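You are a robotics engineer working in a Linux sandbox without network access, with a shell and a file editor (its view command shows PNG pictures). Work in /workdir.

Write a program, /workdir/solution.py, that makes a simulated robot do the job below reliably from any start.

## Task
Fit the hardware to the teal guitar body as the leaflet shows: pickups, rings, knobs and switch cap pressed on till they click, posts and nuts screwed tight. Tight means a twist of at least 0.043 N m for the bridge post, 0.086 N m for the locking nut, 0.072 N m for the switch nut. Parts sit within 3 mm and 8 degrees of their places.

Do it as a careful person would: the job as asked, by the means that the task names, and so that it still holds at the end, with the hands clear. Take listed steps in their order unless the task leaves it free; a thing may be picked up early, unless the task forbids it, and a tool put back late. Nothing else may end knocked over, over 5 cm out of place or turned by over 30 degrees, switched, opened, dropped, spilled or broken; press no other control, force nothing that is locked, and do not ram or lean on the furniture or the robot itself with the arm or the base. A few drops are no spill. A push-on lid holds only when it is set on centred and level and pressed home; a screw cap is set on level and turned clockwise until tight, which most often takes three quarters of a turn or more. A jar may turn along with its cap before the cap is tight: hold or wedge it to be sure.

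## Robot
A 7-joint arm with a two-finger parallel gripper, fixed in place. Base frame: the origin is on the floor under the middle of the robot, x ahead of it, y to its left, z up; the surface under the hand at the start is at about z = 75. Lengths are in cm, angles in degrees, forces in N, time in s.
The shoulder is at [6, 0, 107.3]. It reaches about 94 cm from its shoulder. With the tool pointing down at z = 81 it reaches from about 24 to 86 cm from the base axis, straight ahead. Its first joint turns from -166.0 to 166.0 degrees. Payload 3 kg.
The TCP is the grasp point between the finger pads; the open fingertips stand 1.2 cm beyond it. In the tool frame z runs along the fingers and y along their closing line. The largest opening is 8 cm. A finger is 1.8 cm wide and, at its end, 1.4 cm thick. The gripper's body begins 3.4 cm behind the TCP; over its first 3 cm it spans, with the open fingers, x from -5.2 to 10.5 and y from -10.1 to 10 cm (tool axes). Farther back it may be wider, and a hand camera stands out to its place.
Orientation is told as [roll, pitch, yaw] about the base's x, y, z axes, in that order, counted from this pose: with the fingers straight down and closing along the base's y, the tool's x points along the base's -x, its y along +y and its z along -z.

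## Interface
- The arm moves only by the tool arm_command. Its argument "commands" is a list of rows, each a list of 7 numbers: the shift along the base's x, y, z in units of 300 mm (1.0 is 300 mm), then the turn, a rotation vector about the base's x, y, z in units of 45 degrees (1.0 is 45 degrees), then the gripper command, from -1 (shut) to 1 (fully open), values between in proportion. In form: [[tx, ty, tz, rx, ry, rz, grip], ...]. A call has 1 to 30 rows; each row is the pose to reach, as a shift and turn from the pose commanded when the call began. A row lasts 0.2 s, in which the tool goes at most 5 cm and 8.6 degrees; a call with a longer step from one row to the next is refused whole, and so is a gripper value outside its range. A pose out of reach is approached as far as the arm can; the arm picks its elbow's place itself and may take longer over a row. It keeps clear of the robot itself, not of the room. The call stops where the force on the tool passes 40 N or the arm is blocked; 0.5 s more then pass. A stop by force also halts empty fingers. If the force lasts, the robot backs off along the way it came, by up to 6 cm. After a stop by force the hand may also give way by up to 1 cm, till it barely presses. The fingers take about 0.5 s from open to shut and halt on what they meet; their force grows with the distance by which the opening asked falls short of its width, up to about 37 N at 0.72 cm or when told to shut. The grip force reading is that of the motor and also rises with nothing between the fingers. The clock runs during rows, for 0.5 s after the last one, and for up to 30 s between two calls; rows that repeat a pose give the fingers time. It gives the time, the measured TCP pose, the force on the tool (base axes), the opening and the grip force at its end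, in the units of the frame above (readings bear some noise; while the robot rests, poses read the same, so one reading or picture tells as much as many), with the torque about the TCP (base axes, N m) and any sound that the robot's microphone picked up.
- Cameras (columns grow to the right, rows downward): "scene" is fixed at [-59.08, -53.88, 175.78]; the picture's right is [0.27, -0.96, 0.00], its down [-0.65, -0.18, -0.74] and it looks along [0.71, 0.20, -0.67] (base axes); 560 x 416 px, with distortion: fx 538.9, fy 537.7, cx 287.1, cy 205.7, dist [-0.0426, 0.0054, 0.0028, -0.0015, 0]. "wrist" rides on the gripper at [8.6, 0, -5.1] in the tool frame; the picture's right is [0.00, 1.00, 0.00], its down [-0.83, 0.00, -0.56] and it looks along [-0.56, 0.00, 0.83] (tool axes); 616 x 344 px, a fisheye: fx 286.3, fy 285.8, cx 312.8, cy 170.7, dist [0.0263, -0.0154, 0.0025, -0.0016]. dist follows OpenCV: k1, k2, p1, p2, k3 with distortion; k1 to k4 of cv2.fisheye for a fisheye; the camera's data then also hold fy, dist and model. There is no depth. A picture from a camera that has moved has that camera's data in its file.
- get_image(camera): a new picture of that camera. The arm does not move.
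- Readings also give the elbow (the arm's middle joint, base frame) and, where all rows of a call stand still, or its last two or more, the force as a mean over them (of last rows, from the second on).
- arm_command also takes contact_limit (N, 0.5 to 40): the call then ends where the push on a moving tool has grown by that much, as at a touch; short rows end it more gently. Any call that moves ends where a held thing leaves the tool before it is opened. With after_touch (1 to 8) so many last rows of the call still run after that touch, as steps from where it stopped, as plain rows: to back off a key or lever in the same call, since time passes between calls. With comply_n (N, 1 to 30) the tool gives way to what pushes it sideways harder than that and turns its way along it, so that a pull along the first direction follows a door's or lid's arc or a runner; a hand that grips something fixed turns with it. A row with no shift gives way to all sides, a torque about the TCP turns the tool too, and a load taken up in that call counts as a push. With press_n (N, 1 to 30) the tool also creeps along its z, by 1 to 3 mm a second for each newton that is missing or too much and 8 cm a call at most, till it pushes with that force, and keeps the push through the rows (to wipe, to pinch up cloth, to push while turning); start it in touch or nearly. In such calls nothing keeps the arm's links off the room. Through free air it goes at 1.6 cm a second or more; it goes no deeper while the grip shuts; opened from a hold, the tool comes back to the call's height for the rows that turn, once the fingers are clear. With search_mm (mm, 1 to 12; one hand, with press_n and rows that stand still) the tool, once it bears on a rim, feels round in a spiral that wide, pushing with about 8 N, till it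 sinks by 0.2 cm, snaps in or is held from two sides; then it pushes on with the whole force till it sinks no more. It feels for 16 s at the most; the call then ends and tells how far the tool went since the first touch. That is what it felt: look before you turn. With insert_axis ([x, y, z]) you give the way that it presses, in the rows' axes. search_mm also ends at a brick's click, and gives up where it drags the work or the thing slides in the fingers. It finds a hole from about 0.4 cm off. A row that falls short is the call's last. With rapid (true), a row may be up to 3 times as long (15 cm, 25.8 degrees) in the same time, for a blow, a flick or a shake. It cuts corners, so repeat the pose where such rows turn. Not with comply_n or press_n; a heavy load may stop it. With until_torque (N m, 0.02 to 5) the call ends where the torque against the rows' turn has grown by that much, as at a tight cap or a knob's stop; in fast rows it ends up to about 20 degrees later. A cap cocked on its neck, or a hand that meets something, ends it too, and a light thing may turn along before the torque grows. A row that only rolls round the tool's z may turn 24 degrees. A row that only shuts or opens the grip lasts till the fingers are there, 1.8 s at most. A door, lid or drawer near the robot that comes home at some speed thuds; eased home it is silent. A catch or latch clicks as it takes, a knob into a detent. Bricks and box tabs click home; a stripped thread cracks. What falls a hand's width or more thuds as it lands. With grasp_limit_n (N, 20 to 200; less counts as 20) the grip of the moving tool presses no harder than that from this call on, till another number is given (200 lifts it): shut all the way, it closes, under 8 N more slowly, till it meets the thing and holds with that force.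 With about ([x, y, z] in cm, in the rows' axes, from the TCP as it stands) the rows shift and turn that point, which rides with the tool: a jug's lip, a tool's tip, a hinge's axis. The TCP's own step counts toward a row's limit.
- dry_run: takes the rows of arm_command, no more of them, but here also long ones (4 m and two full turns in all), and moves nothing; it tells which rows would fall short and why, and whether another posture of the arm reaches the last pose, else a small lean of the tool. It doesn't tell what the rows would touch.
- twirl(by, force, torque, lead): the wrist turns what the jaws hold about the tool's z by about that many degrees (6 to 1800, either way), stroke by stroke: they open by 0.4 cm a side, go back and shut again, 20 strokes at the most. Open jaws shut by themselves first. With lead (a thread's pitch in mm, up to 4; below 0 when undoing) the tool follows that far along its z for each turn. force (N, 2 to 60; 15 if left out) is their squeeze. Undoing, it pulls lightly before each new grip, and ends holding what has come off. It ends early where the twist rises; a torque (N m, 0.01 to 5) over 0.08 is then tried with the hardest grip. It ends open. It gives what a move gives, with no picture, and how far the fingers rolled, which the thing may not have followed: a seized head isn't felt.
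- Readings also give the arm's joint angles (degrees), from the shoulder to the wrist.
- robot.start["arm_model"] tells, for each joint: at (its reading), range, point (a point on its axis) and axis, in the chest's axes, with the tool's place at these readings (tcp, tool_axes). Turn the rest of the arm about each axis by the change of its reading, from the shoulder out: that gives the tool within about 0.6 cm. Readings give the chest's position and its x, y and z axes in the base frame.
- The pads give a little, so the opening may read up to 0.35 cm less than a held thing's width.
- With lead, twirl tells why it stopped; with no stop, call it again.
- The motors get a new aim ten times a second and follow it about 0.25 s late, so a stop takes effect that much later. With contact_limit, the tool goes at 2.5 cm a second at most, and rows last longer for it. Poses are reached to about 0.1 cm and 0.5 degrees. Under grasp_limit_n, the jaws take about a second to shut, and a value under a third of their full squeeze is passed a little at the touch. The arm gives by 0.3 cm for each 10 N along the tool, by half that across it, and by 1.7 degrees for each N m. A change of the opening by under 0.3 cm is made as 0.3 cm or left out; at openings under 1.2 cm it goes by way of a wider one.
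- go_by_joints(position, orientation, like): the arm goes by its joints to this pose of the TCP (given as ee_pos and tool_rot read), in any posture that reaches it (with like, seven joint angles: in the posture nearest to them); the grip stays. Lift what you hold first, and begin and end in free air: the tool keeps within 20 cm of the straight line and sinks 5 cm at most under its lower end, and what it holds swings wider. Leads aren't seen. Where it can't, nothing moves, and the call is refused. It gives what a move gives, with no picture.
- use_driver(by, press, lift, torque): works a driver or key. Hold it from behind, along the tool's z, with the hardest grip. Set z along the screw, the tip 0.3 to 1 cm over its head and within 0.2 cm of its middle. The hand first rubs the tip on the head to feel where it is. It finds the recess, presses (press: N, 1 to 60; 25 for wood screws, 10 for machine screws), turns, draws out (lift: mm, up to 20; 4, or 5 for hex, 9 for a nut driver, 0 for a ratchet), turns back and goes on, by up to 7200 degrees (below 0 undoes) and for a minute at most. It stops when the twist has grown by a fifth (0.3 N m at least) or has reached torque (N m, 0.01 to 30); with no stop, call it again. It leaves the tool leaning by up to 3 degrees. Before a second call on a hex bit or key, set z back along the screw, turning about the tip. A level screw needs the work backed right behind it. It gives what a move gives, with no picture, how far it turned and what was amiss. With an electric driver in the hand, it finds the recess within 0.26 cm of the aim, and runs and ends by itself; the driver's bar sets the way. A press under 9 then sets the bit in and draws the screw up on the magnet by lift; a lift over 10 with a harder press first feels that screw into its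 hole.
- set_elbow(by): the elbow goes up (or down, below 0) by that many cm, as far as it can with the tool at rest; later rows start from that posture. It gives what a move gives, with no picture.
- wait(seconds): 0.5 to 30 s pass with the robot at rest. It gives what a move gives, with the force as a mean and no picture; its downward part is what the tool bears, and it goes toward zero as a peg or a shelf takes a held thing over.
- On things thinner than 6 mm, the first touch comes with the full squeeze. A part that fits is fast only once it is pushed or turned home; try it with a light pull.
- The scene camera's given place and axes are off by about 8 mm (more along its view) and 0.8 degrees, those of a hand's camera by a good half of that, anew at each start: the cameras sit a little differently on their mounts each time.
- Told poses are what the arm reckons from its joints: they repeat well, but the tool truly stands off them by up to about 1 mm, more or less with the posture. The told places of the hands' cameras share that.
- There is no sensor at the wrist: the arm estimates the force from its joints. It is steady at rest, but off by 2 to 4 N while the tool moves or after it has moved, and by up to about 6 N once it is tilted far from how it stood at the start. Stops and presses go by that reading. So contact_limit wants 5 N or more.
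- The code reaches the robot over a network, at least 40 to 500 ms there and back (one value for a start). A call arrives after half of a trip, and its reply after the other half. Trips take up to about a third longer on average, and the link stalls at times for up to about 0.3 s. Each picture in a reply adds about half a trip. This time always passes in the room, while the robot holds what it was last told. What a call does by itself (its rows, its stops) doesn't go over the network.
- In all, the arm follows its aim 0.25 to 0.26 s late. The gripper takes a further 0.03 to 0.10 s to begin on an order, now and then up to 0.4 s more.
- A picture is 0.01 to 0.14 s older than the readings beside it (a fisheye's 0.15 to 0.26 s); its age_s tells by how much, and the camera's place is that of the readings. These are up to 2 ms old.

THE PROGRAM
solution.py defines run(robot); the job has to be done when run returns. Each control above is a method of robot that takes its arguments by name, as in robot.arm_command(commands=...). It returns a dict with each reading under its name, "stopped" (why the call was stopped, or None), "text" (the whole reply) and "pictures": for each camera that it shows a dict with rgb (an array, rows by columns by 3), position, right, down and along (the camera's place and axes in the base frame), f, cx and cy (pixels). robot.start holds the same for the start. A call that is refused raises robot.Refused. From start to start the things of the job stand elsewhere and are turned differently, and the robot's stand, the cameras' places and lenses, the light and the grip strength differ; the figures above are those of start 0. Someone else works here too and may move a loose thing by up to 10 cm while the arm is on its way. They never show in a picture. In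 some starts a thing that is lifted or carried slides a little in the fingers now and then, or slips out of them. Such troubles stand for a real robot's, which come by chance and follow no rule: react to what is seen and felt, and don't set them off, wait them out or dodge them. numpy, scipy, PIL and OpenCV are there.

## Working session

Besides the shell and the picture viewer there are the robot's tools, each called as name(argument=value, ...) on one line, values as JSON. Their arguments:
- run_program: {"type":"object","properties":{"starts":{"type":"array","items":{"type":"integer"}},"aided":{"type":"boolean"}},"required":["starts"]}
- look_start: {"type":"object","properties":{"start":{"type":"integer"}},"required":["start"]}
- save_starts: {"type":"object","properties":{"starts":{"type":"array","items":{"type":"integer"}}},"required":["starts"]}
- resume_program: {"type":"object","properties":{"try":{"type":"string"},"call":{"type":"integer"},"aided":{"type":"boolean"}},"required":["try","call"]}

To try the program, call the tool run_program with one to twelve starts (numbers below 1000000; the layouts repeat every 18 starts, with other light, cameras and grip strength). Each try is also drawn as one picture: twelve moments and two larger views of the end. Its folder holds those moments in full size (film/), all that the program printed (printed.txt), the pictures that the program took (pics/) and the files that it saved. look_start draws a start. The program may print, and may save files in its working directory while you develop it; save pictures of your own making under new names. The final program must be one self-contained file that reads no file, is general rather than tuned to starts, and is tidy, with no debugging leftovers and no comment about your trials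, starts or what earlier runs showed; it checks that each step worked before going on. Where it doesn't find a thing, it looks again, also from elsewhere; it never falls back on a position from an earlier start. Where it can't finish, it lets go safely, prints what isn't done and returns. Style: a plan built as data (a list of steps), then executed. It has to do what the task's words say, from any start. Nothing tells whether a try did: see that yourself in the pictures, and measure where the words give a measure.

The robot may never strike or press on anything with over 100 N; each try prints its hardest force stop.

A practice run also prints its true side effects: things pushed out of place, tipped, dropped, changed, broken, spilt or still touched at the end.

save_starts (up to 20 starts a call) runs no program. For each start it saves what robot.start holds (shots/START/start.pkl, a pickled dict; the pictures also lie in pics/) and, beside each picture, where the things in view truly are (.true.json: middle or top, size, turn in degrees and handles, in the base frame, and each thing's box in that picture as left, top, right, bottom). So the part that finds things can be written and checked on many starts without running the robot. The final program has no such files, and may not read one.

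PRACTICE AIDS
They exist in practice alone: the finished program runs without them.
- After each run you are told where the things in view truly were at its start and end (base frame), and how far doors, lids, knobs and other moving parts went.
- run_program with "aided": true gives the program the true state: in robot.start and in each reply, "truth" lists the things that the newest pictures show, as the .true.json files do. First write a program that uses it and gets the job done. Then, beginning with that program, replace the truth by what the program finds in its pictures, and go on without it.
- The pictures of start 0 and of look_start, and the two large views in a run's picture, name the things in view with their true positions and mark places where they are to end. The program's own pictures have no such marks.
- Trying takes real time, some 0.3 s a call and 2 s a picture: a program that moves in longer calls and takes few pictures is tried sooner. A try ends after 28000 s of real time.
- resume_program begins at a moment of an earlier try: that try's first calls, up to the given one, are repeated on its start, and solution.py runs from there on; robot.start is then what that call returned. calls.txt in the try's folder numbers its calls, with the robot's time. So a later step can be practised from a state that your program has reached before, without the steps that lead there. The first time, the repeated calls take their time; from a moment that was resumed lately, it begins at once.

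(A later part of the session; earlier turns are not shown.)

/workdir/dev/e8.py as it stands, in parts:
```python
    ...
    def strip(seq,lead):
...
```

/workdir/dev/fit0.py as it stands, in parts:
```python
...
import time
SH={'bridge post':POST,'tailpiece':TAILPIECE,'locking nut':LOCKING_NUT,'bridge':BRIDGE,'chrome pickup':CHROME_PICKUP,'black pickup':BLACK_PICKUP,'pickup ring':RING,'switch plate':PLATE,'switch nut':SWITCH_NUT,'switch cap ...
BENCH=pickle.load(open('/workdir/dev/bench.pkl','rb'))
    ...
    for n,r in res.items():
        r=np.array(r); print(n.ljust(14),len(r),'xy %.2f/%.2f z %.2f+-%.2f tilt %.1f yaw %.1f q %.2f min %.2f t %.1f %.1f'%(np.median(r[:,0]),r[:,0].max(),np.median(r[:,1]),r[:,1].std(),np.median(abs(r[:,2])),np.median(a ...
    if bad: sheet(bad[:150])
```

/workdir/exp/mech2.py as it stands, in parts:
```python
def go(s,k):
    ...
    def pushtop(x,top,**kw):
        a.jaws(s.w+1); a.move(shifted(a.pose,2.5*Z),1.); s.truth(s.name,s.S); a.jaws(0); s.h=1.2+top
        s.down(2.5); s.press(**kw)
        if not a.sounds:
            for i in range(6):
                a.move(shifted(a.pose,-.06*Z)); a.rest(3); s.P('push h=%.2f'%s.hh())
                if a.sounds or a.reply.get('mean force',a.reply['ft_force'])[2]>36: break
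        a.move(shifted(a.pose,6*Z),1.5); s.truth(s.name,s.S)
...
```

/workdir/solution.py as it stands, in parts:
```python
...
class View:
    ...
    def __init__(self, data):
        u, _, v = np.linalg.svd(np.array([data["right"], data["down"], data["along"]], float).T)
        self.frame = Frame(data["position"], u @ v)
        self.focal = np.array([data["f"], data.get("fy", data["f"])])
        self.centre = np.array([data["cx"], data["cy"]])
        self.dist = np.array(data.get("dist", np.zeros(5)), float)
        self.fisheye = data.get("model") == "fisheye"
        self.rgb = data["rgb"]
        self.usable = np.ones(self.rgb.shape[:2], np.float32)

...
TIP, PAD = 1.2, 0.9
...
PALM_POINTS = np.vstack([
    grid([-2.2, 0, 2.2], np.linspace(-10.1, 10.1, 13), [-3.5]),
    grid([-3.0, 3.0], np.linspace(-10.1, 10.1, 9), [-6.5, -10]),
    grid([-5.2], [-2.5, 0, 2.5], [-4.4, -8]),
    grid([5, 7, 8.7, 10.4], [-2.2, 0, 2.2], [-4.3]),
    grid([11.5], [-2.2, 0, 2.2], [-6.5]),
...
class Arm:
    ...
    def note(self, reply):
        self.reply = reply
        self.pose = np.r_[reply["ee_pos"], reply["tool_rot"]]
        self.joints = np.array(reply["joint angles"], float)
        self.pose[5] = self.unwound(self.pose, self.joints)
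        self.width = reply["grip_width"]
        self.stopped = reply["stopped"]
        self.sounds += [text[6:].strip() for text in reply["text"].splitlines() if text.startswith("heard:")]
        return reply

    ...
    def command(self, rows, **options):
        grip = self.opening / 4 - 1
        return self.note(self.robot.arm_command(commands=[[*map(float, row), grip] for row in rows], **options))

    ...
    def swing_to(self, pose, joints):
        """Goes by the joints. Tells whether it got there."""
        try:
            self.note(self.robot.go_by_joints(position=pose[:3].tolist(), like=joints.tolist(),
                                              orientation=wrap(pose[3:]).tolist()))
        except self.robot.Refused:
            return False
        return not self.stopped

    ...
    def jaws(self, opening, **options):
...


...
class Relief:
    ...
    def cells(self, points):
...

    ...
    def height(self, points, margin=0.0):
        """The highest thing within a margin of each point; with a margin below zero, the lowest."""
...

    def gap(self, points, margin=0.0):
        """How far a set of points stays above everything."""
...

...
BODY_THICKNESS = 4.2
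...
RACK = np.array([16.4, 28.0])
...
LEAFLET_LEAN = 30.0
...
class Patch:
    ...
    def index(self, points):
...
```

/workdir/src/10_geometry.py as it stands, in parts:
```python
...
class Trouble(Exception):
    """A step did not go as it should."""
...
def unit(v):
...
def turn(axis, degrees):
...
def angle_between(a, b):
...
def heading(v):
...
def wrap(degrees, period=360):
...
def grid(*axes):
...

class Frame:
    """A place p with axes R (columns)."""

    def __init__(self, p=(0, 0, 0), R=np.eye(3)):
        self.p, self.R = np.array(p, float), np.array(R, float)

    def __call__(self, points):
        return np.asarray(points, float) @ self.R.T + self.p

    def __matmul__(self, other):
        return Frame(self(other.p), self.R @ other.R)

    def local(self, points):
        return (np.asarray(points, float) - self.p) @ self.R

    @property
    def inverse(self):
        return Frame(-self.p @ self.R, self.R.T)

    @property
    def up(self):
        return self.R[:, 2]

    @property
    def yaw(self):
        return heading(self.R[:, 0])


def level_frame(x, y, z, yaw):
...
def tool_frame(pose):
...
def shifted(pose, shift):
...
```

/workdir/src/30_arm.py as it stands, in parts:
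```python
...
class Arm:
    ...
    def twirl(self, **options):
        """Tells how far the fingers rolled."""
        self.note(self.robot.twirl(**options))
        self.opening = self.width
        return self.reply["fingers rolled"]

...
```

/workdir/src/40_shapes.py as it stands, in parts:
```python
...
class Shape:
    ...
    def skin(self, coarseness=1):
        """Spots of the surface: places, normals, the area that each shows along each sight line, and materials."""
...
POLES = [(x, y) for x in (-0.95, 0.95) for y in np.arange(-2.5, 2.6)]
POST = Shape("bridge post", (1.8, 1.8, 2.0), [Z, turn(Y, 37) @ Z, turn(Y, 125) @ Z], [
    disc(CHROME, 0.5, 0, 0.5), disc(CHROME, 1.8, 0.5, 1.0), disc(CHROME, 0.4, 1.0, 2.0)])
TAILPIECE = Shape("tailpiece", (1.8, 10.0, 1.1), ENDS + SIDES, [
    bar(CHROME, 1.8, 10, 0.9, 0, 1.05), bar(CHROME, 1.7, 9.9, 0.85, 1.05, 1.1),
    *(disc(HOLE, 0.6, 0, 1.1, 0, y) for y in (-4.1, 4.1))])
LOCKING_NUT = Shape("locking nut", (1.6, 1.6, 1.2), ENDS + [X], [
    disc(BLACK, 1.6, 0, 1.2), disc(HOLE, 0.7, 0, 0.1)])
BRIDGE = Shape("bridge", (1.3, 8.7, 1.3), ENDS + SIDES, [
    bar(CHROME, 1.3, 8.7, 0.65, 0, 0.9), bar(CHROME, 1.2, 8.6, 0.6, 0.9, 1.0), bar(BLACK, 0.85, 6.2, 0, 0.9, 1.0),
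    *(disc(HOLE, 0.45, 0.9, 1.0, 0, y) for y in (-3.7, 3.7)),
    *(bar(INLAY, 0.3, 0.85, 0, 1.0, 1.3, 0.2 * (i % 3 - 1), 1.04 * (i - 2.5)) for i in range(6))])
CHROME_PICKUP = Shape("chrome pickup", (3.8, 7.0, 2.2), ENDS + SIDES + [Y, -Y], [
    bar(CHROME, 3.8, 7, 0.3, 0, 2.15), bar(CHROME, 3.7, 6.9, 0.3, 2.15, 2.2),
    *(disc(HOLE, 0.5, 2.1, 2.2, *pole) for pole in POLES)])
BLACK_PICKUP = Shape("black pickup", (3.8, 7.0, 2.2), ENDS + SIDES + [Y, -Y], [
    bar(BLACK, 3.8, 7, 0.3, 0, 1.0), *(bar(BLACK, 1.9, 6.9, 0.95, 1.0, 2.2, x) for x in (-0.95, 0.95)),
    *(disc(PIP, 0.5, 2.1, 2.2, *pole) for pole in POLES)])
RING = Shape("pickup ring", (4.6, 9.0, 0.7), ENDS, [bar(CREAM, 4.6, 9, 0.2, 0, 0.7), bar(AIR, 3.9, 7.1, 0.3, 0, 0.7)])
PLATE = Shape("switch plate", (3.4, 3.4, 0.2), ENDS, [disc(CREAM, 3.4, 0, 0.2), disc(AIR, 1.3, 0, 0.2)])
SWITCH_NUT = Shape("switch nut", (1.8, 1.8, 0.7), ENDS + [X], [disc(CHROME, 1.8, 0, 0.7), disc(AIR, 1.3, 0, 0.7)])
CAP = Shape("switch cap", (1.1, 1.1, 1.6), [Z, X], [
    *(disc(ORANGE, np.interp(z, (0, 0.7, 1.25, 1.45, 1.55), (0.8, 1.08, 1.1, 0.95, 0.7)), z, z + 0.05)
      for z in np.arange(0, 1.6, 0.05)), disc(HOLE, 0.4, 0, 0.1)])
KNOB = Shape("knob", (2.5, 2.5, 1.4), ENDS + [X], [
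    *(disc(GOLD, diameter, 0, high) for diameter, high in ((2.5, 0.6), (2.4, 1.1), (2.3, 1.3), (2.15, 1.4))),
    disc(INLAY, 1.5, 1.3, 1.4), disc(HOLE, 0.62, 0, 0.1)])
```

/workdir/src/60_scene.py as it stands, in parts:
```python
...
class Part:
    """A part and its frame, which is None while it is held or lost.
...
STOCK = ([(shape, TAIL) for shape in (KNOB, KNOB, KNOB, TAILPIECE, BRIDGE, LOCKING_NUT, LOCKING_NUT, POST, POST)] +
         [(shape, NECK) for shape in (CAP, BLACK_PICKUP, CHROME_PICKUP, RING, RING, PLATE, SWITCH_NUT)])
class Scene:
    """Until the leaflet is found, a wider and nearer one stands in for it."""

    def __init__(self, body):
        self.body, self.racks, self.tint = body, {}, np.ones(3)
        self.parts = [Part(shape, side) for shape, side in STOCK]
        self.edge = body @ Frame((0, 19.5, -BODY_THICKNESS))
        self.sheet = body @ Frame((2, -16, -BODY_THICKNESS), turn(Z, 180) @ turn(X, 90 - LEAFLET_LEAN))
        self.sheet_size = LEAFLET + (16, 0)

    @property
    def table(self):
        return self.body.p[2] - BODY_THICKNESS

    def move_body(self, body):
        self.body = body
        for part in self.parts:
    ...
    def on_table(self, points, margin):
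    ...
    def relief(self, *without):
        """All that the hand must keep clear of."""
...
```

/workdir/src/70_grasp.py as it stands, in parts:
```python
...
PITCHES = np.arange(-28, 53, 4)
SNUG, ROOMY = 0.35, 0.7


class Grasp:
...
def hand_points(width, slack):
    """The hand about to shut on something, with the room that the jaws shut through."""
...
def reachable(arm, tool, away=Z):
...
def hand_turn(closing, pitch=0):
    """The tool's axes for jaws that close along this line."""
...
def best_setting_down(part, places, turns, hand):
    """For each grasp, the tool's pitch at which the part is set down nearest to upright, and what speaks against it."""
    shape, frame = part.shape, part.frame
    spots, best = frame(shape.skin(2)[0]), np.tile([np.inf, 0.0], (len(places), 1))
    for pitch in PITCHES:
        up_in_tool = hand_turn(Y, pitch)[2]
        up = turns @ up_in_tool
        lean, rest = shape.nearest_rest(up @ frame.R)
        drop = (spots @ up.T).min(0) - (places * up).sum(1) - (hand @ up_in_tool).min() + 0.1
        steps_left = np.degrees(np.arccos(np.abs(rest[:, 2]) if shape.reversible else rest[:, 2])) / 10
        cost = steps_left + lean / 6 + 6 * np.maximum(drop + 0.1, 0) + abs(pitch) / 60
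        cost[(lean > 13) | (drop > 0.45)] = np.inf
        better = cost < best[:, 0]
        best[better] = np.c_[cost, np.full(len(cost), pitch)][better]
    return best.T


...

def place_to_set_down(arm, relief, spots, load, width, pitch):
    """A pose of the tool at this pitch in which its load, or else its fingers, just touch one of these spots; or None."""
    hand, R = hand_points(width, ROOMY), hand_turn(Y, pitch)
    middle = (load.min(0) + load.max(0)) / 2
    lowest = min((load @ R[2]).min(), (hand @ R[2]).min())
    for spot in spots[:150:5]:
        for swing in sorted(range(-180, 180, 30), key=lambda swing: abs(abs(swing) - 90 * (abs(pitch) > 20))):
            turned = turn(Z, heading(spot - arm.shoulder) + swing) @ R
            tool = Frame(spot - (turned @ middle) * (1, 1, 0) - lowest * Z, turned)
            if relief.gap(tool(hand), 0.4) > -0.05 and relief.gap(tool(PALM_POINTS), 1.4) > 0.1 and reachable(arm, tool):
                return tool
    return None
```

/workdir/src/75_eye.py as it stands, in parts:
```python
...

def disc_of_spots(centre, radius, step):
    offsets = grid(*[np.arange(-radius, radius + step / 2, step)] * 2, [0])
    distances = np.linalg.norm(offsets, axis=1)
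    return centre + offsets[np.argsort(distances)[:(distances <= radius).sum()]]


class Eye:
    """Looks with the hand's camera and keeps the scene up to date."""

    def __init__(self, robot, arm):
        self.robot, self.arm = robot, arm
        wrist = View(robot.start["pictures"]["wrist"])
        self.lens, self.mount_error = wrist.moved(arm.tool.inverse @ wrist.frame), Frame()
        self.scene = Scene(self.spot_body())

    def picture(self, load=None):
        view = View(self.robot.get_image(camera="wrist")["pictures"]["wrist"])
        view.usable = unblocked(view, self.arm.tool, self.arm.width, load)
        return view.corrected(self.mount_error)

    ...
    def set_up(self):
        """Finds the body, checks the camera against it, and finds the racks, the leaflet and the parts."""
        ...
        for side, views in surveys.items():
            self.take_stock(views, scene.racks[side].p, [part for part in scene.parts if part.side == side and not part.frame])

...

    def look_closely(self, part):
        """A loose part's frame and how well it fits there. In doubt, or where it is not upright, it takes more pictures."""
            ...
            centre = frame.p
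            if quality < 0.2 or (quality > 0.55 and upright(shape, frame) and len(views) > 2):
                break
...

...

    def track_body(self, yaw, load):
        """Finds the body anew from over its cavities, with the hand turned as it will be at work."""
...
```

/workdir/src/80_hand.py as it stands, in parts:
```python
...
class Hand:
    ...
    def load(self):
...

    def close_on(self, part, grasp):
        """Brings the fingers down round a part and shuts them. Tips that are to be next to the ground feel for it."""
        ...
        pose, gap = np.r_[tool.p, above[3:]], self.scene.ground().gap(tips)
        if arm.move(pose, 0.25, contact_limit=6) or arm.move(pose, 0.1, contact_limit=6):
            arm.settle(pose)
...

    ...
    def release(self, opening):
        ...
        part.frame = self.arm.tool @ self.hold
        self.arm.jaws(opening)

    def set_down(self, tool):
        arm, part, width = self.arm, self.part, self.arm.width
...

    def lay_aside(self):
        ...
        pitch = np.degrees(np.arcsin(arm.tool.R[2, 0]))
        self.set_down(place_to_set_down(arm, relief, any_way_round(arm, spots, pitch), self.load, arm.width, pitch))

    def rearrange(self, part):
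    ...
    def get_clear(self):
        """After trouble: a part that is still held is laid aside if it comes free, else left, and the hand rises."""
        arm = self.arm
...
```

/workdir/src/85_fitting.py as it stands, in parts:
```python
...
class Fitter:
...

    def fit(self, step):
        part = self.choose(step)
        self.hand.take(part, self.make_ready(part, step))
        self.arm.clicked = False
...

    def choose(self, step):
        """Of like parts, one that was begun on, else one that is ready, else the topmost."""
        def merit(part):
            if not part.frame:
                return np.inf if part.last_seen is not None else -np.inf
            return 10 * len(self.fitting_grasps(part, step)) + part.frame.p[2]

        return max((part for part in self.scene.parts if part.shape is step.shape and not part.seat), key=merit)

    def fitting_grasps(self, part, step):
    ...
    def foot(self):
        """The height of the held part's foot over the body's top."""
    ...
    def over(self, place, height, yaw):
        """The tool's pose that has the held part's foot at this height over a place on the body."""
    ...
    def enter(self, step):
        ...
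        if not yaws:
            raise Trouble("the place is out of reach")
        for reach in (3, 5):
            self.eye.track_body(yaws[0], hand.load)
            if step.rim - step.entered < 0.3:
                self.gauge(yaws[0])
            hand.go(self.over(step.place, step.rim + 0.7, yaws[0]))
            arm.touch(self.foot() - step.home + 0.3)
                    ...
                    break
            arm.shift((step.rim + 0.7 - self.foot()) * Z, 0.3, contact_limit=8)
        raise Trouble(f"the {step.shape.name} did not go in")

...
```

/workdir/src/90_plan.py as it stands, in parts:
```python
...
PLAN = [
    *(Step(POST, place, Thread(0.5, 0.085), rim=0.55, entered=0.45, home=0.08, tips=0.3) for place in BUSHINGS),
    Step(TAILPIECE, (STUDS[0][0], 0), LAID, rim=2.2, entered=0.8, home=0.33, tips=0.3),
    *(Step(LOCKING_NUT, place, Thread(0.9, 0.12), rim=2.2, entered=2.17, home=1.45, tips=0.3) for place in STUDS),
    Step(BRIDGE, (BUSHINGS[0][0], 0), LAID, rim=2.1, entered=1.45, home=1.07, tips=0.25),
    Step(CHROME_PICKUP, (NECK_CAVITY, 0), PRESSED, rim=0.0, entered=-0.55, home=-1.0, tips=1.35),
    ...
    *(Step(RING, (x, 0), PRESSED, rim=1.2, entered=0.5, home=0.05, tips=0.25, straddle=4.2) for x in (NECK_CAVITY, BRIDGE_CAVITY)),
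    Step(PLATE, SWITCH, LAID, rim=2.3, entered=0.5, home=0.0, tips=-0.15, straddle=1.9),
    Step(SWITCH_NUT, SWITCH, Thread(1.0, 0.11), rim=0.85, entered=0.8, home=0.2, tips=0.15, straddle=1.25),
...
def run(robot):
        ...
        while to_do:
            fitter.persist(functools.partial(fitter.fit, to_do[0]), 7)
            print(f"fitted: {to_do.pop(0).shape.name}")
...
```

```bash
cd /workdir; python3 - <<'E'
def sub(f,a,b,n=1):
    s=open(f).read(); assert a in s,(f,a); open(f,'w').write(s.replace(a,b) if n==0 else s.replace(a,b,n))
f='src/70_grasp.py'
s=open(f).read()
i=s.index('def place_to_set_down')
s=s[:i]+'''def any_way_round(arm, spots, pitch):
    """Spots, each with the yaws of the tool to try there. A tool that leans much reaches best from the side."""
    swings = sorted(range(-180, 180, 30), key=lambda swing: abs(abs(swing) - 90 * (abs(pitch) > 20)))
    return [(spot, heading(spot - arm.shoulder) + swing) for spot in spots[:150:5] for swing in swings]


def along_rack_edges(arm, scene, relief, side, chance):
    """Spots at the racks' edges with room to topple a bar, and the yaw that turns this side of the tool outward.

    At a corner the bar's end sticks out, so that the jaws can get at it afterward.
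    """
    found = []
    zone = grid(np.arange(-5.2, 7.3, 0.4), np.arange(-4.8, 4.9, 0.4), [0])
    for rack, quarter in itertools.product(scene.racks.values(), range(4)):
        out, along = np.roll(RACK, quarter) / 2
        for y in np.linspace(1.7 - along, along - 1.7, 9):
            edge = rack @ level_frame(0, 0, 0, 90 * quarter) @ Frame((out, y, 0))
            if relief.gap(edge(zone), 0.4) > -0.05 and scene.on_table(edge(zone), 1):
                cost = abs(np.linalg.norm((edge.p - arm.shoulder)[:2]) - 52) / 8 + 3 * (abs(y) < along - 2) + chance.uniform()
                found.append((cost, edge(-TOPPLE_MARGIN * X), edge.yaw - 90 * side))
    return [place[1:] for place in sorted(found, key=lambda place: place[0])]


def place_to_set_down(arm, relief, places, load, width, pitch):
    """The tool's frame at this pitch in which its load, or else its fingers, just touch one of these places; or None."""
    hand, R = hand_points(width, ROOMY), hand_turn(Y, pitch)
    middle = (load.min(0) + load.max(0)) / 2
    lowest = min((load @ R[2]).min(), (hand @ R[2]).min())
    for spot, yaw in places:
        turned = turn(Z, yaw) @ R
        tool = Frame(spot - (turned @ middle) * (1, 1, 0) - lowest * Z, turned)
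        if relief.gap(tool(hand), 0.4) > -0.05 and relief.gap(tool(PALM_POINTS), 1.4) > 0.1 and reachable(arm, tool):
            return tool
    return None


def way_from_under(relief, part):
    """The least shift that brings a part out from under what overhangs it."""
    points = part.points
    points = points[points[:, 2] > points[:, 2].max() - 0.1] + 0.1 * Z
    if part.shape is RING:
        for shift in disc_of_spots(np.zeros(3), 3, 0.15):
            if relief.gap(points + shift, 0.1) > 0:
                return shift
    return np.zeros(3)


def way_to_drag(arm, scene, relief, part, chance):
    """A pose of the shut fingers on top of a part, and a shift that takes the part to where it has more room."""
    points, fingers = part.frame(part.shape.skin(2)[0]), hand_points(0, 0)
    level = relief.height(points[points[:, 2].argmin()], -0.2)
    room = cv2.distanceTransform(np.uint8(np.abs(relief.heights - level) < 0.05), cv2.DIST_L2, 5) * relief.CELL
    shifts = np.array([length * turn(Z, angle) @ X for length in (1.5, 2.5, 3.5, 5) for angle in range(0, 360, 20)])
    paths = points + shifts[:, None, None] * np.linspace(0.2, 1, 5)[:, None, None]
    free = relief.gap(paths).min(1) > min(relief.gap(points, 0.1), 0) - 0.15
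    free &= scene.on_table(paths[:, -1], 2).all(1)
    distance = np.linalg.norm((part.frame.p + shifts - arm.shoulder)[:, :2], axis=1)
    cost = (np.linalg.norm(shifts, axis=1) / 6 - np.minimum(room[relief.cells(paths[:, -1])].min(1), 2.8) +
            np.maximum(np.abs(distance - 52) - 14, 0) / 3 + chance.uniform(0, 0.3, len(shifts)))
    top = part.points[part.points[:, 2] > part.points[:, 2].max() - 0.15]
    middle = top[np.linalg.norm(top - top.mean(0), axis=1).argmin()]
    place = np.r_[middle[:2], top[:, 2].max() + TIP]
    for shift in shifts[free][np.argsort(cost[free])][:12]:
        for off, swing in itertools.product((0, 0.4, 0.75), sorted(range(-180, 180, 20), key=abs)):
            pose = np.r_[place + off * unit(shift), 0, 0, heading(place - arm.shoulder) + swing]
            tools = [tool_frame(shifted(pose, share * shift)) for share in (0, 0.5, 1)]
            if all(relief.gap(tool(fingers), 0.2) > 0.15 for tool in tools) and all(reachable(arm, tool) for tool in tools):
                return pose, shift
    raise Trouble(f"the fingers cannot get at the {part.shape.name}")


def facing_yaws(arm, body, place):
    """The yaws in which the jaws close along the body and that the arm can take at this place on it."""
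    yaws = [body.yaw - 90, body.yaw + 90]
    return [yaw for yaw in yaws if reachable(arm, tool_frame(np.r_[place, 0, 0, yaw]))]
'''
s=s.replace("SNUG, ROOMY = 0.35, 0.7\n","SNUG, ROOMY = 0.35, 0.7\nTOPPLE_MARGIN = 0.9\n")
s=s.replace('''    shape, frame = part.shape, part.frame
    if angle_between(frame.up * np.sign(frame.up[2]) ** shape.reversible, Z) > 1:
        return []
''','''    shape, frame = part.shape, part.frame
    if not shape.upright(frame):
        return []
''')
open(f,'w').write(s)
f='src/40_shapes.py'
sub(f,'''    @property
    def points(self):''','''    def upright(self, frame):
        return (abs(frame.up[2]) if self.reversible else frame.up[2]) > np.cos(np.radians(1))

    @property
    def points(self):''')
f='src/75_eye.py'
sub(f,"upright(shape, frame)","shape.upright(frame)")
s=open(f).read(); i=s.index('def disc_of_spots'); j=s.index('class Eye'); d=s[i:j]; open(f,'w').write(s[:i]+s[j:])
sub('src/10_geometry.py','class Frame:',d.replace("def disc_of_spots(centre, radius, step):\n",'def disc_of_spots(centre, radius, step):\n    """Level spots round a centre, the nearest first."""\n')+'class Frame:')
f='src/60_scene.py'
sub(f,'''    """Until the leaflet is found, a wider and nearer one stands in for it."""

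    def __init__(self, body):
        self.body, self.racks, self.tint = body, {}, np.ones(3)
        self.parts = [Part(shape, side) for shape, side in STOCK]
        self.edge = body @ Frame((0, 19.5, -BODY_THICKNESS))
        self.sheet = body @ Frame((2, -16, -BODY_THICKNESS), turn(Z, 180) @ turn(X, 90 - LEAFLET_LEAN))
''','''    def __init__(self, body):
        self.body, self.racks, self.tint = body, {}, np.ones(3)
        self.parts = [Part(shape, side) for shape, side in STOCK]
        self.guess_bench()

    def guess_bench(self):
        """Until the leaflet is found, a wider and nearer one stands in for it."""
        self.edge = self.body @ Frame((0, 19.5, -BODY_THICKNESS))
        self.sheet = self.body @ Frame((2, -16, -BODY_THICKNESS), turn(Z, 180) @ turn(X, 90 - LEAFLET_LEAN))
''')
f='src/80_hand.py'
sub(f,'''        self.set_down(place_to_set_down(arm, relief, any_way_round(arm, spots, pitch), self.load, arm.width, pitch))
''','''        tool = place_to_set_down(arm, relief, any_way_round(arm, spots, pitch), self.load, arm.width, pitch)
        if not tool:
            raise Trouble(f"there is no free place for the {self.part.shape.name}")
        self.set_down(tool)
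''')
sub(f,"        self.arm.jaws(opening)\n","        self.arm.jaws(max(opening, self.arm.opening))\n")
f='src/85_fitting.py'
sub(f,'''    def fit(self, step):
        part = self.choose(step)
''','''    def fit(self, step, part):
''')
sub(f,'''        """Of like parts, one that was begun on, else one that is ready, else the topmost."""
        def merit(part):
            if not part.frame:
                return np.inf if part.last_seen is not None else -np.inf
            return 10 * len(self.fitting_grasps(part, step)) + part.frame.p[2]
''','''        """Of like parts, one that is ready, else the topmost."""
        def merit(part):
            return 10 * len(self.fitting_grasps(part, step)) + part.frame.p[2] if part.frame else 0
''')
sub(f,'''        for reach in (3, 5):
''','''        start = max(step.rim, self.scene.relief().height(self.scene.body((*step.place, 0))) - self.scene.body.p[2]) + 0.7
        for reach in (3, 5):
''')
sub(f,"self.over(step.place, step.rim + 0.7, yaws[0])","self.over(step.place, start, yaws[0])")
sub(f,"(step.rim + 0.7 - self.foot())","(start - self.foot())")
f='src/90_plan.py'
sub(f,"functools.partial(fitter.fit, to_do[0])","functools.partial(fitter.fit, to_do[0], fitter.choose(to_do[0]))")
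sub(f,"LAID, rim=2.3, entered=0.5","LAID, rim=0.85, entered=0.5")
E
cat > exp/log.py <<'E'


# ================= development logging
import pickle, time, traceback, builtins
LOG=None; TRUTH=[]; SHOTS=[]; EVID=[]; STATE={}
def L(*a): builtins.print('%6.0f'%STATE.get('t',0),*a,file=LOG,flush=True)
def print(*a): L('##',*a); 
np.set_printoptions(suppress=True,precision=2,linewidth=200)
NM={POST:'bridge post',TAILPIECE:'tailpiece',LOCKING_NUT:'locking nut',BRIDGE:'bridge',CHROME_PICKUP:'chrome pickup',BLACK_PICKUP:'black pickup',RING:'pickup ring',PLATE:'switch plate',SWITCH_NUT:'switch nut',CAP:'switch cap',KNOB:'control knob'}
def ft(F): return None if F is None else (F.p.copy(),F.R.copy())
def snap(sc): return dict(body=ft(sc.body),edge=ft(sc.edge),sheet=ft(sc.sheet),size=sc.sheet_size,racks={k:ft(v) for k,v in sc.racks.items()},tint=sc.tint,parts=[(ft(p.frame),ft(p.seat)) for p in sc.parts])
def nearest(shape,P):
    T=[t for t in TRUTH if t['name']==NM[shape]]
    return min(T,key=lambda t:np.linalg.norm(t['centre']-P)) if T else None
def wrapm(cls,name,after=None,before=None):
    old=getattr(cls,name)
    def new(self,*a,**k):
        if before: before(self,*a,**k)
        r=old(self,*a,**k)
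        if after: after(self,r,*a,**k)
        return r
    setattr(cls,name,new)
class Spy:
    def __init__(s,robot): s._r=robot; s.start=robot.start; s.Refused=robot.Refused; s.n=0
    def __getattr__(s,name):
        f=getattr(s._r,name)
        def g(**k):
            s.n+=1; STATE['n']=s.n
            try: r=f(**k)
            except s.Refused as e: L('REFUSED',name,str(e)[:150]); raise
            if 't' in r: STATE['t']=r['t']
            if name=='get_image':
                if 'truth' in r: TRUTH[:]=r['truth']
                STATE['cam']={a:b for a,b in r['pictures'][k['camera']].items() if a!='rgb'}
            else:
                o={a:b for a,b in k.items() if a not in('commands','position','orientation','like')}
                ex=[l[:70] for l in r['text'].split('\n') if l.startswith(('heard','the tool went','fingers rolled')) or 'out of reach' in l]
                st=(r['stopped'] or '').replace('the force on the tool changed by as much as','TOUCH')[:60]
                if set(o)-{'contact_limit'} or ex or st:
                    sc=STATE.get('sc'); P=sc.body.local(r['ee_pos']) if sc else r['ee_pos']
                    L('    #%d'%s.n,','.join('%s=%s'%x for x in o.items()),P,'F',np.round(r.get('mean force',r['ft_force']),0),'w',r['grip_width'],*ex,st[:5] if st.startswith('TOUCH') else st)
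            return r
        return g
def a_pic(s,v,load=None): v.index=len(SHOTS); SHOTS.append(dict(cam=STATE['cam'],n=STATE['n'],pose=s.arm.pose.copy(),width=s.arm.width,truth=list(TRUTH),joints=s.arm.joints.copy(),mount=ft(s.mount_error)))
wrapm(Eye,'picture',a_pic)
def a_ev(s,r,views,scene,centre,reach,cell,*sought): EVID.append(dict(views=[(v.index,ft(v.frame)) for v in views],scene=snap(scene),centre=centre,reach=reach,cell=cell,sought=[scene.parts.index(p) for p in sought],t=STATE['t']))
wrapm(Evidence,'__init__',a_ev)
def tb():
    b=[t for t in TRUTH if 'body' in t['name']]
    return b and level_frame(*b[0]['centre'][:2],79.2,b[0]['yaw']+180)@Frame((-1.15,-.1,0))
def desc(sc,shape,F):
    t=nearest(shape,F.p); s='%s at %s r%d tilt %.0f'%(shape.name,sc.body.local(F.p).round(1),np.hypot(F.p[0]-6,F.p[1]),angle_between(F.up,Z))
    return s+(' TRUE tilt %d err %s'%(t['tilt'],(F.p-t['centre']).round(1)) if t else '')
def a_close(s,r,part): L('  close e%d'%(len(EVID)-1),desc(s.scene,part.shape,r[0]),'q %.2f'%r[1])
wrapm(Eye,'look_closely',a_close)
def a_stock(s,r,views,centre,missing): L('  stock e%d'%(len(EVID)-1),s.scene.body.local(centre).round(0),len(views),'views; sought',[(p.shape.name,bool(p.frame)) for p in missing] if len(missing)<3 else len(missing),'missing',[p.shape.name for p in s.scene.parts if not p.frame])
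wrapm(Eye,'take_stock',a_stock)
def b_setup(s): STATE['sc']=s.scene
def a_setup(s,r): L('set up: body',s.scene.body.p,'yaw %.1f'%s.scene.body.yaw,'r%d'%np.hypot(s.scene.body.p[0]-6,s.scene.body.p[1]),'mount',s.mount_error.p,Rotation.from_matrix(s.mount_error.R).as_rotvec(degrees=True),'cpu %d'%time.process_time())
wrapm(Eye,'set_up',a_setup,b_setup)
def b_track(s,*a): STATE['b']=s.scene.body
def a_track(s,r,yaw,load):
    b=s.scene.body; h=STATE['hand']; t=h.part and nearest(h.part.shape,s.arm.pose[:3])
    L('  track',STATE['b'].local(b.p)[:2],'%.2f'%wrap(b.yaw-STATE['b'].yaw),'yaw',round(wrap(yaw-b.yaw)),'n',STATE.get('count'),('held true-est %s tilt %d'%(s.arm.tool.local(t['centre'])-h.hold.p,t['tilt'])) if t else '')
wrapm(Eye,'track_body',a_track,b_track)
_fr=fit_rims
def fit_rims(*a):
    r=_fr(*a); STATE['count']=r[2]
    if len(a)>3: L('  calibration',len(a[0]),'views',r[2],'z %.2f'%r[0].p[2],'yaw %.2f'%r[0].yaw)
    return r
def b_fit(s,step,part): STATE['hand']=s.hand; L('FIT',step.shape.name,step.place,'call',STATE['n'],'cpu %d'%time.process_time()); dump()
wrapm(Fitter,'fit',None,b_fit)
wrapm(Fitter,'gauge',lambda s,r,yaw:L('  gauge dz %.2f'%(s.hand.hold.p[2]-STATE['hz'])),lambda s,yaw:STATE.update(hz=s.hand.hold.p[2]))
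def a_enter(s,r,step): L('  entered h %.2f'%s.foot(),'off',s.scene.body.local(s.arm.tool(s.hand.hold.p))[:2]-step.place)
wrapm(Fitter,'enter',a_enter)
def a_touch(s,r,depth):
    h=STATE.get('hand'); sc=STATE['sc']
    L('   touch',r,'tips %.2f'%(s.pose[2]-TIP-sc.body.p[2]),'foot %.2f'%(s.tool(h.load)[:,2].min()-sc.body.p[2]) if h and h.part else '')
wrapm(Arm,'touch',a_touch)
def b_close(s,part,g): L('  grasp pitch %.0f roll %.0f w %.1f open %.1f'%(np.degrees(np.arcsin(g.tool.R[2,0])),np.degrees(np.arcsin(g.tool.R[2,1])),g.width,g.opening),'part in tool',g.tool.local(part.frame.p))
wrapm(Hand,'close_on',lambda s,r,*a:L('   width',s.arm.width),b_close)
wrapm(Hand,'set_down',None,lambda s,tool:L('  set down at',s.scene.body.local(tool.p).round(1),'r%d'%np.hypot(tool.p[0]-6,tool.p[1]),'pitch %.0f'%np.degrees(np.arcsin(tool.R[2,0])),'tilt %.0f'%angle_between((tool@s.hold).up,Z)))
wrapm(Hand,'topple',None,lambda s,*a:L('  TOPPLE'))
wrapm(Hand,'drag',None,lambda s,*a:L('  DRAG'))
def dump(): pickle.dump(dict(shots=SHOTS,evid=EVID,scene=snap(STATE['sc'])),open('log.pkl','wb'))
_run=run
def run(robot):
    global LOG; LOG=open('log.txt','w'); t0=time.time()
    if 'only' in globals(): PLAN[:]=only(robot)
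    try: _run(Spy(robot))
    except Exception: L(traceback.format_exc()); builtins.print(traceback.format_exc()[-400:])
    dump(); L('END cpu %d real %d'%(time.process_time(),time.time()-t0))
    T=[l[7:].strip() for l in open('log.txt') if '##' in l or 'END' in l]
    builtins.print(sum('fitted:' in l for l in T),'fitted,',sum('trouble:' in l for l in T),'troubles;',*[l[:110] for l in T if 'Stopped' in l or 'END' in l])
E
./build.sh exp/log.py; python3 -m pyflakes solution.py 2>&1 | head
```

```text
1988 solution.py
python3.13: No module named pyflakes
```

run_program(starts=[0,6,13], aided=true)

```text
start 0: the program ran to its end; ended at 1333 s after 554 calls; force stops 1, the hardest at 40 N; side effects: none; picture: runs/017_start0/film.png
truly, at the start (base frame, cm): teal guitar body middle [38.9, -21.2, 78.2], turned -135.0 degrees; tailpiece middle [16.6, -59.1, 76.7], turned -172.0 degrees; bridge middle [19.4, -52.0, 76.8], turned -129.0 degrees; switch plate middle [60.5, 11.0, 77.2], turned -135.0 degrees; bridge post middle [14.9, -43.2, 77.1], turned 142.0 degrees; bridge post middle [25.5, -48.1, 77.1], turned 58.0 degrees; locking nut middle [2.2, -40.3, 76.7], turned 19.0 degrees; locking nut middle [6.4, -36.8, 76.7], turned -35.0 degrees; chrome pickup middle [68.8, -13.6, 77.1], turned -169.0 degrees; black pickup middle [75.0, -6.9, 77.2], turned -121.0 degrees; pickup ring middle [56.2, -0.4, 76.5], turned -16.0 degrees; pickup ring middle [70.2, 7.9, 76.3], turned -56.0 degrees; switch nut middle [66.1, 14.0, 75.4], turned 113.0 degrees; switch cap middle [68.5, -4.4, 76.7], turned -46.0 degrees; control knob middle [19.1, -41.0, 76.8], turned -28.0 degrees; control knob middle [3.5, -45.9, 76.8], turned -157.0 degrees
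truly, at the end (base frame, cm): teal guitar body middle [38.5, -20.5, 78.2], turned -137.0 degrees; tailpiece middle [31.4, -27.0, 80.1], turned -137.0 degrees; bridge middle [19.4, -52.0, 76.8], turned -129.0 degrees; switch plate middle [60.5, 11.0, 77.2], turned -135.0 degrees; bridge post middle [37.4, -26.6, 80.3], turned -172.0 degrees; bridge post middle [32.4, -21.1, 80.3], turned 145.0 degrees; locking nut middle [28.6, -24.0, 81.4], turned 135.0 degrees; locking nut middle [34.1, -30.1, 81.3], turned -21.0 degrees; chrome pickup middle [68.8, -13.6, 77.1], turned -169.0 degrees; black pickup middle [75.0, -6.9, 77.2], turned -121.0 degrees; pickup ring middle [70.2, 7.9, 76.3], turned -56.0 degrees; switch nut middle [66.1, 14.0, 75.4], turned 113.0 degrees; control knob middle [19.1, -41.0, 76.8], turned -28.0 degrees; control knob middle [3.5, -45.9, 76.8], turned -157.0 degrees; control knob middle [14.2, -30.1, 75.7], turned 43.0 degrees; hardware rack middle [14.2, -46.7, 76.0], turned -129.0 degrees
4 fitted, 7 troubles; ## Stopped, since the locking nut does not come free. Not done: locking nut, bridge, chrome pickup, black pick END cpu 79 real 1372

start 6: the program ran to its end; ended at 2053 s after 1014 calls; force stops 2, the hardest at 40 N; side effects: none; picture: runs/017_start6/film.png
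truly, at the start (base frame, cm): teal guitar body middle [38.9, 42.5, 78.2], turned -45.0 degrees; tailpiece middle [80.0, 23.2, 76.7], turned 134.0 degrees; bridge middle [71.1, 24.9, 76.8], turned -48.0 degrees; switch plate middle [7.3, 65.8, 77.2], turned -48.0 degrees; bridge post middle [59.4, 26.2, 77.1], turned -14.0 degrees; bridge post middle [62.5, 7.3, 77.1], turned 97.0 degrees; locking nut middle [71.2, 29.5, 76.7], turned -66.0 degrees; locking nut middle [67.5, 33.2, 76.7], turned -89.0 degrees; chrome pickup middle [29.6, 72.1, 77.2], turned 77.0 degrees; black pickup middle [19.5, 81.4, 77.2], turned 38.0 degrees; pickup ring middle [20.8, 64.8, 76.5], turned 76.0 degrees; pickup ring middle [8.8, 73.1, 76.3], turned -70.0 degrees; switch nut middle [11.9, 61.9, 76.5], turned 65.0 degrees; switch cap middle [6.3, 59.6, 76.7], turned 39.0 degrees; control knob middle [64.0, 18.6, 76.8], turned -127.0 degrees; control knob middle [56.4, 9.8, 76.8], turned -38.0 degrees
truly, at the end (base frame, cm): teal guitar body middle [38.7, 41.7, 78.2], turned -45.0 degrees; tailpiece middle [45.5, 34.9, 80.1], turned 135.0 degrees; bridge middle [42.2, 38.2, 80.9], turned -45.0 degrees; switch plate middle [7.3, 65.8, 77.2], turned -48.0 degrees; bridge post middle [39.6, 35.7, 80.3], turned -8.0 degrees; bridge post middle [44.8, 40.9, 80.3], turned 9.0 degrees; locking nut middle [48.5, 37.8, 81.3], turned -135.0 degrees; locking nut middle [42.7, 32.0, 81.3], turned -78.0 degrees; chrome pickup middle [31.8, 48.6, 79.3], turned 136.0 degrees; black pickup middle [19.5, 81.4, 77.2], turned 38.0 degrees; pickup ring middle [20.8, 64.8, 76.5], turned 76.0 degrees; pickup ring middle [8.8, 73.1, 76.3], turned -70.0 degrees; switch nut middle [11.9, 61.9, 76.5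], turned 65.0 degrees; switch cap middle [6.3, 59.6, 76.7], turned 39.0 degrees; control knob middle [64.0, 18.7, 76.8], turned -127.0 degrees; control knob middle [56.4, 9.8, 76.8], turned -38.0 degrees
6 fitted, 11 troubles; ## Stopped, since the chrome pickup does not come free. Not done: chrome pickup, black pickup, pickup ring, pi END cpu 120 real 2062

start 13: the program ran to its end; ended at 1386 s after 524 calls; force stops 0; side effects: none; picture: runs/017_start13/film.png
truly, at the start (base frame, cm): teal guitar body middle [52.6, 17.5, 78.2], turned -90.0 degrees; tailpiece middle [61.0, -21.4, 76.7], turned -90.0 degrees; bridge middle [67.9, -5.0, 75.6], turned 92.0 degrees; switch plate middle [47.8, 57.3, 77.2], turned -97.0 degrees; bridge post middle [49.1, -6.9, 75.9], turned 28.0 degrees; bridge post middle [37.0, -20.5, 75.7], turned -130.0 degrees; locking nut middle [48.8, -25.3, 75.6], turned -153.0 degrees; locking nut middle [56.9, -6.7, 75.6], turned -5.0 degrees; chrome pickup middle [66.3, 46.8, 77.2], turned -43.0 degrees; black pickup middle [67.1, 59.6, 77.0], turned 57.0 degrees; pickup ring middle [55.4, 45.3, 76.5], turned -164.0 degrees; pickup ring middle [54.1, 58.1, 76.5], turned 160.0 degrees; switch nut middle [45.7, 42.4, 75.4], turned 68.0 degrees; switch cap middle [49.4, 49.9, 76.7], turned -75.0 degrees; control knob middle [53.3, -11.6, 76.8], turned -68.0 degrees; control knob middle [40.7, -7.9, 76.8], turned 44.0 degrees
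truly, at the end (base frame, cm): teal guitar body middle [52.2, 17.1, 78.2], turned -91.0 degrees; tailpiece middle [52.2, 7.4, 80.1], turned -91.0 degrees; bridge middle [67.9, -5.0, 75.6], turned 92.0 degrees; switch plate middle [47.8, 57.3, 77.2], turned -97.0 degrees; bridge post middle [48.5, 12.2, 80.3], turned 34.0 degrees; bridge post middle [55.9, 12.1, 80.3], turned 124.0 degrees; locking nut middle [48.1, 7.4, 81.3], turned 92.0 degrees; locking nut middle [56.3, 7.3, 81.3], turned 63.0 degrees; chrome pickup middle [66.3, 46.8, 77.2], turned -43.0 degrees; black pickup middle [67.1, 59.6, 77.0], turned 57.0 degrees; pickup ring middle [55.4, 45.3, 76.5], turned -164.0 degrees; pickup ring middle [54.1, 58.1, 76.5], turned 160.0 degrees; switch nut middle [45.7, 42.4, 75.4], turned 68.0 degrees; switch cap middle [49.4, 49.9, 76.7], turned -75.0 degrees; control knob middle [53.3, -11.6, 76.8], turned -68.0 degrees; control knob middle [40.7, -7.9, 76.8], turned 44.0 degrees
pots, pitch)
             ~~~~~~~~~~~~~~~~^^^^^^^^^^^^^^^^^^^^^^^^^^^^^^^^^^^^^^^^^^^^^
  File "solution.py", line 1343, in along_rack_edges
    if relief.gap(edge(zone), 0.4) > -0.05 and scene.on_table(edge(zone), 1):
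                                               ~~~~~~~~~~~~~~^^^^^^^^^^^^^^^
ValueError: The truth value of an array with more than one element is ambiguous. Use a.any() or a.all()

5 fitted, 0 troubles; END cpu 63 real 1422
```

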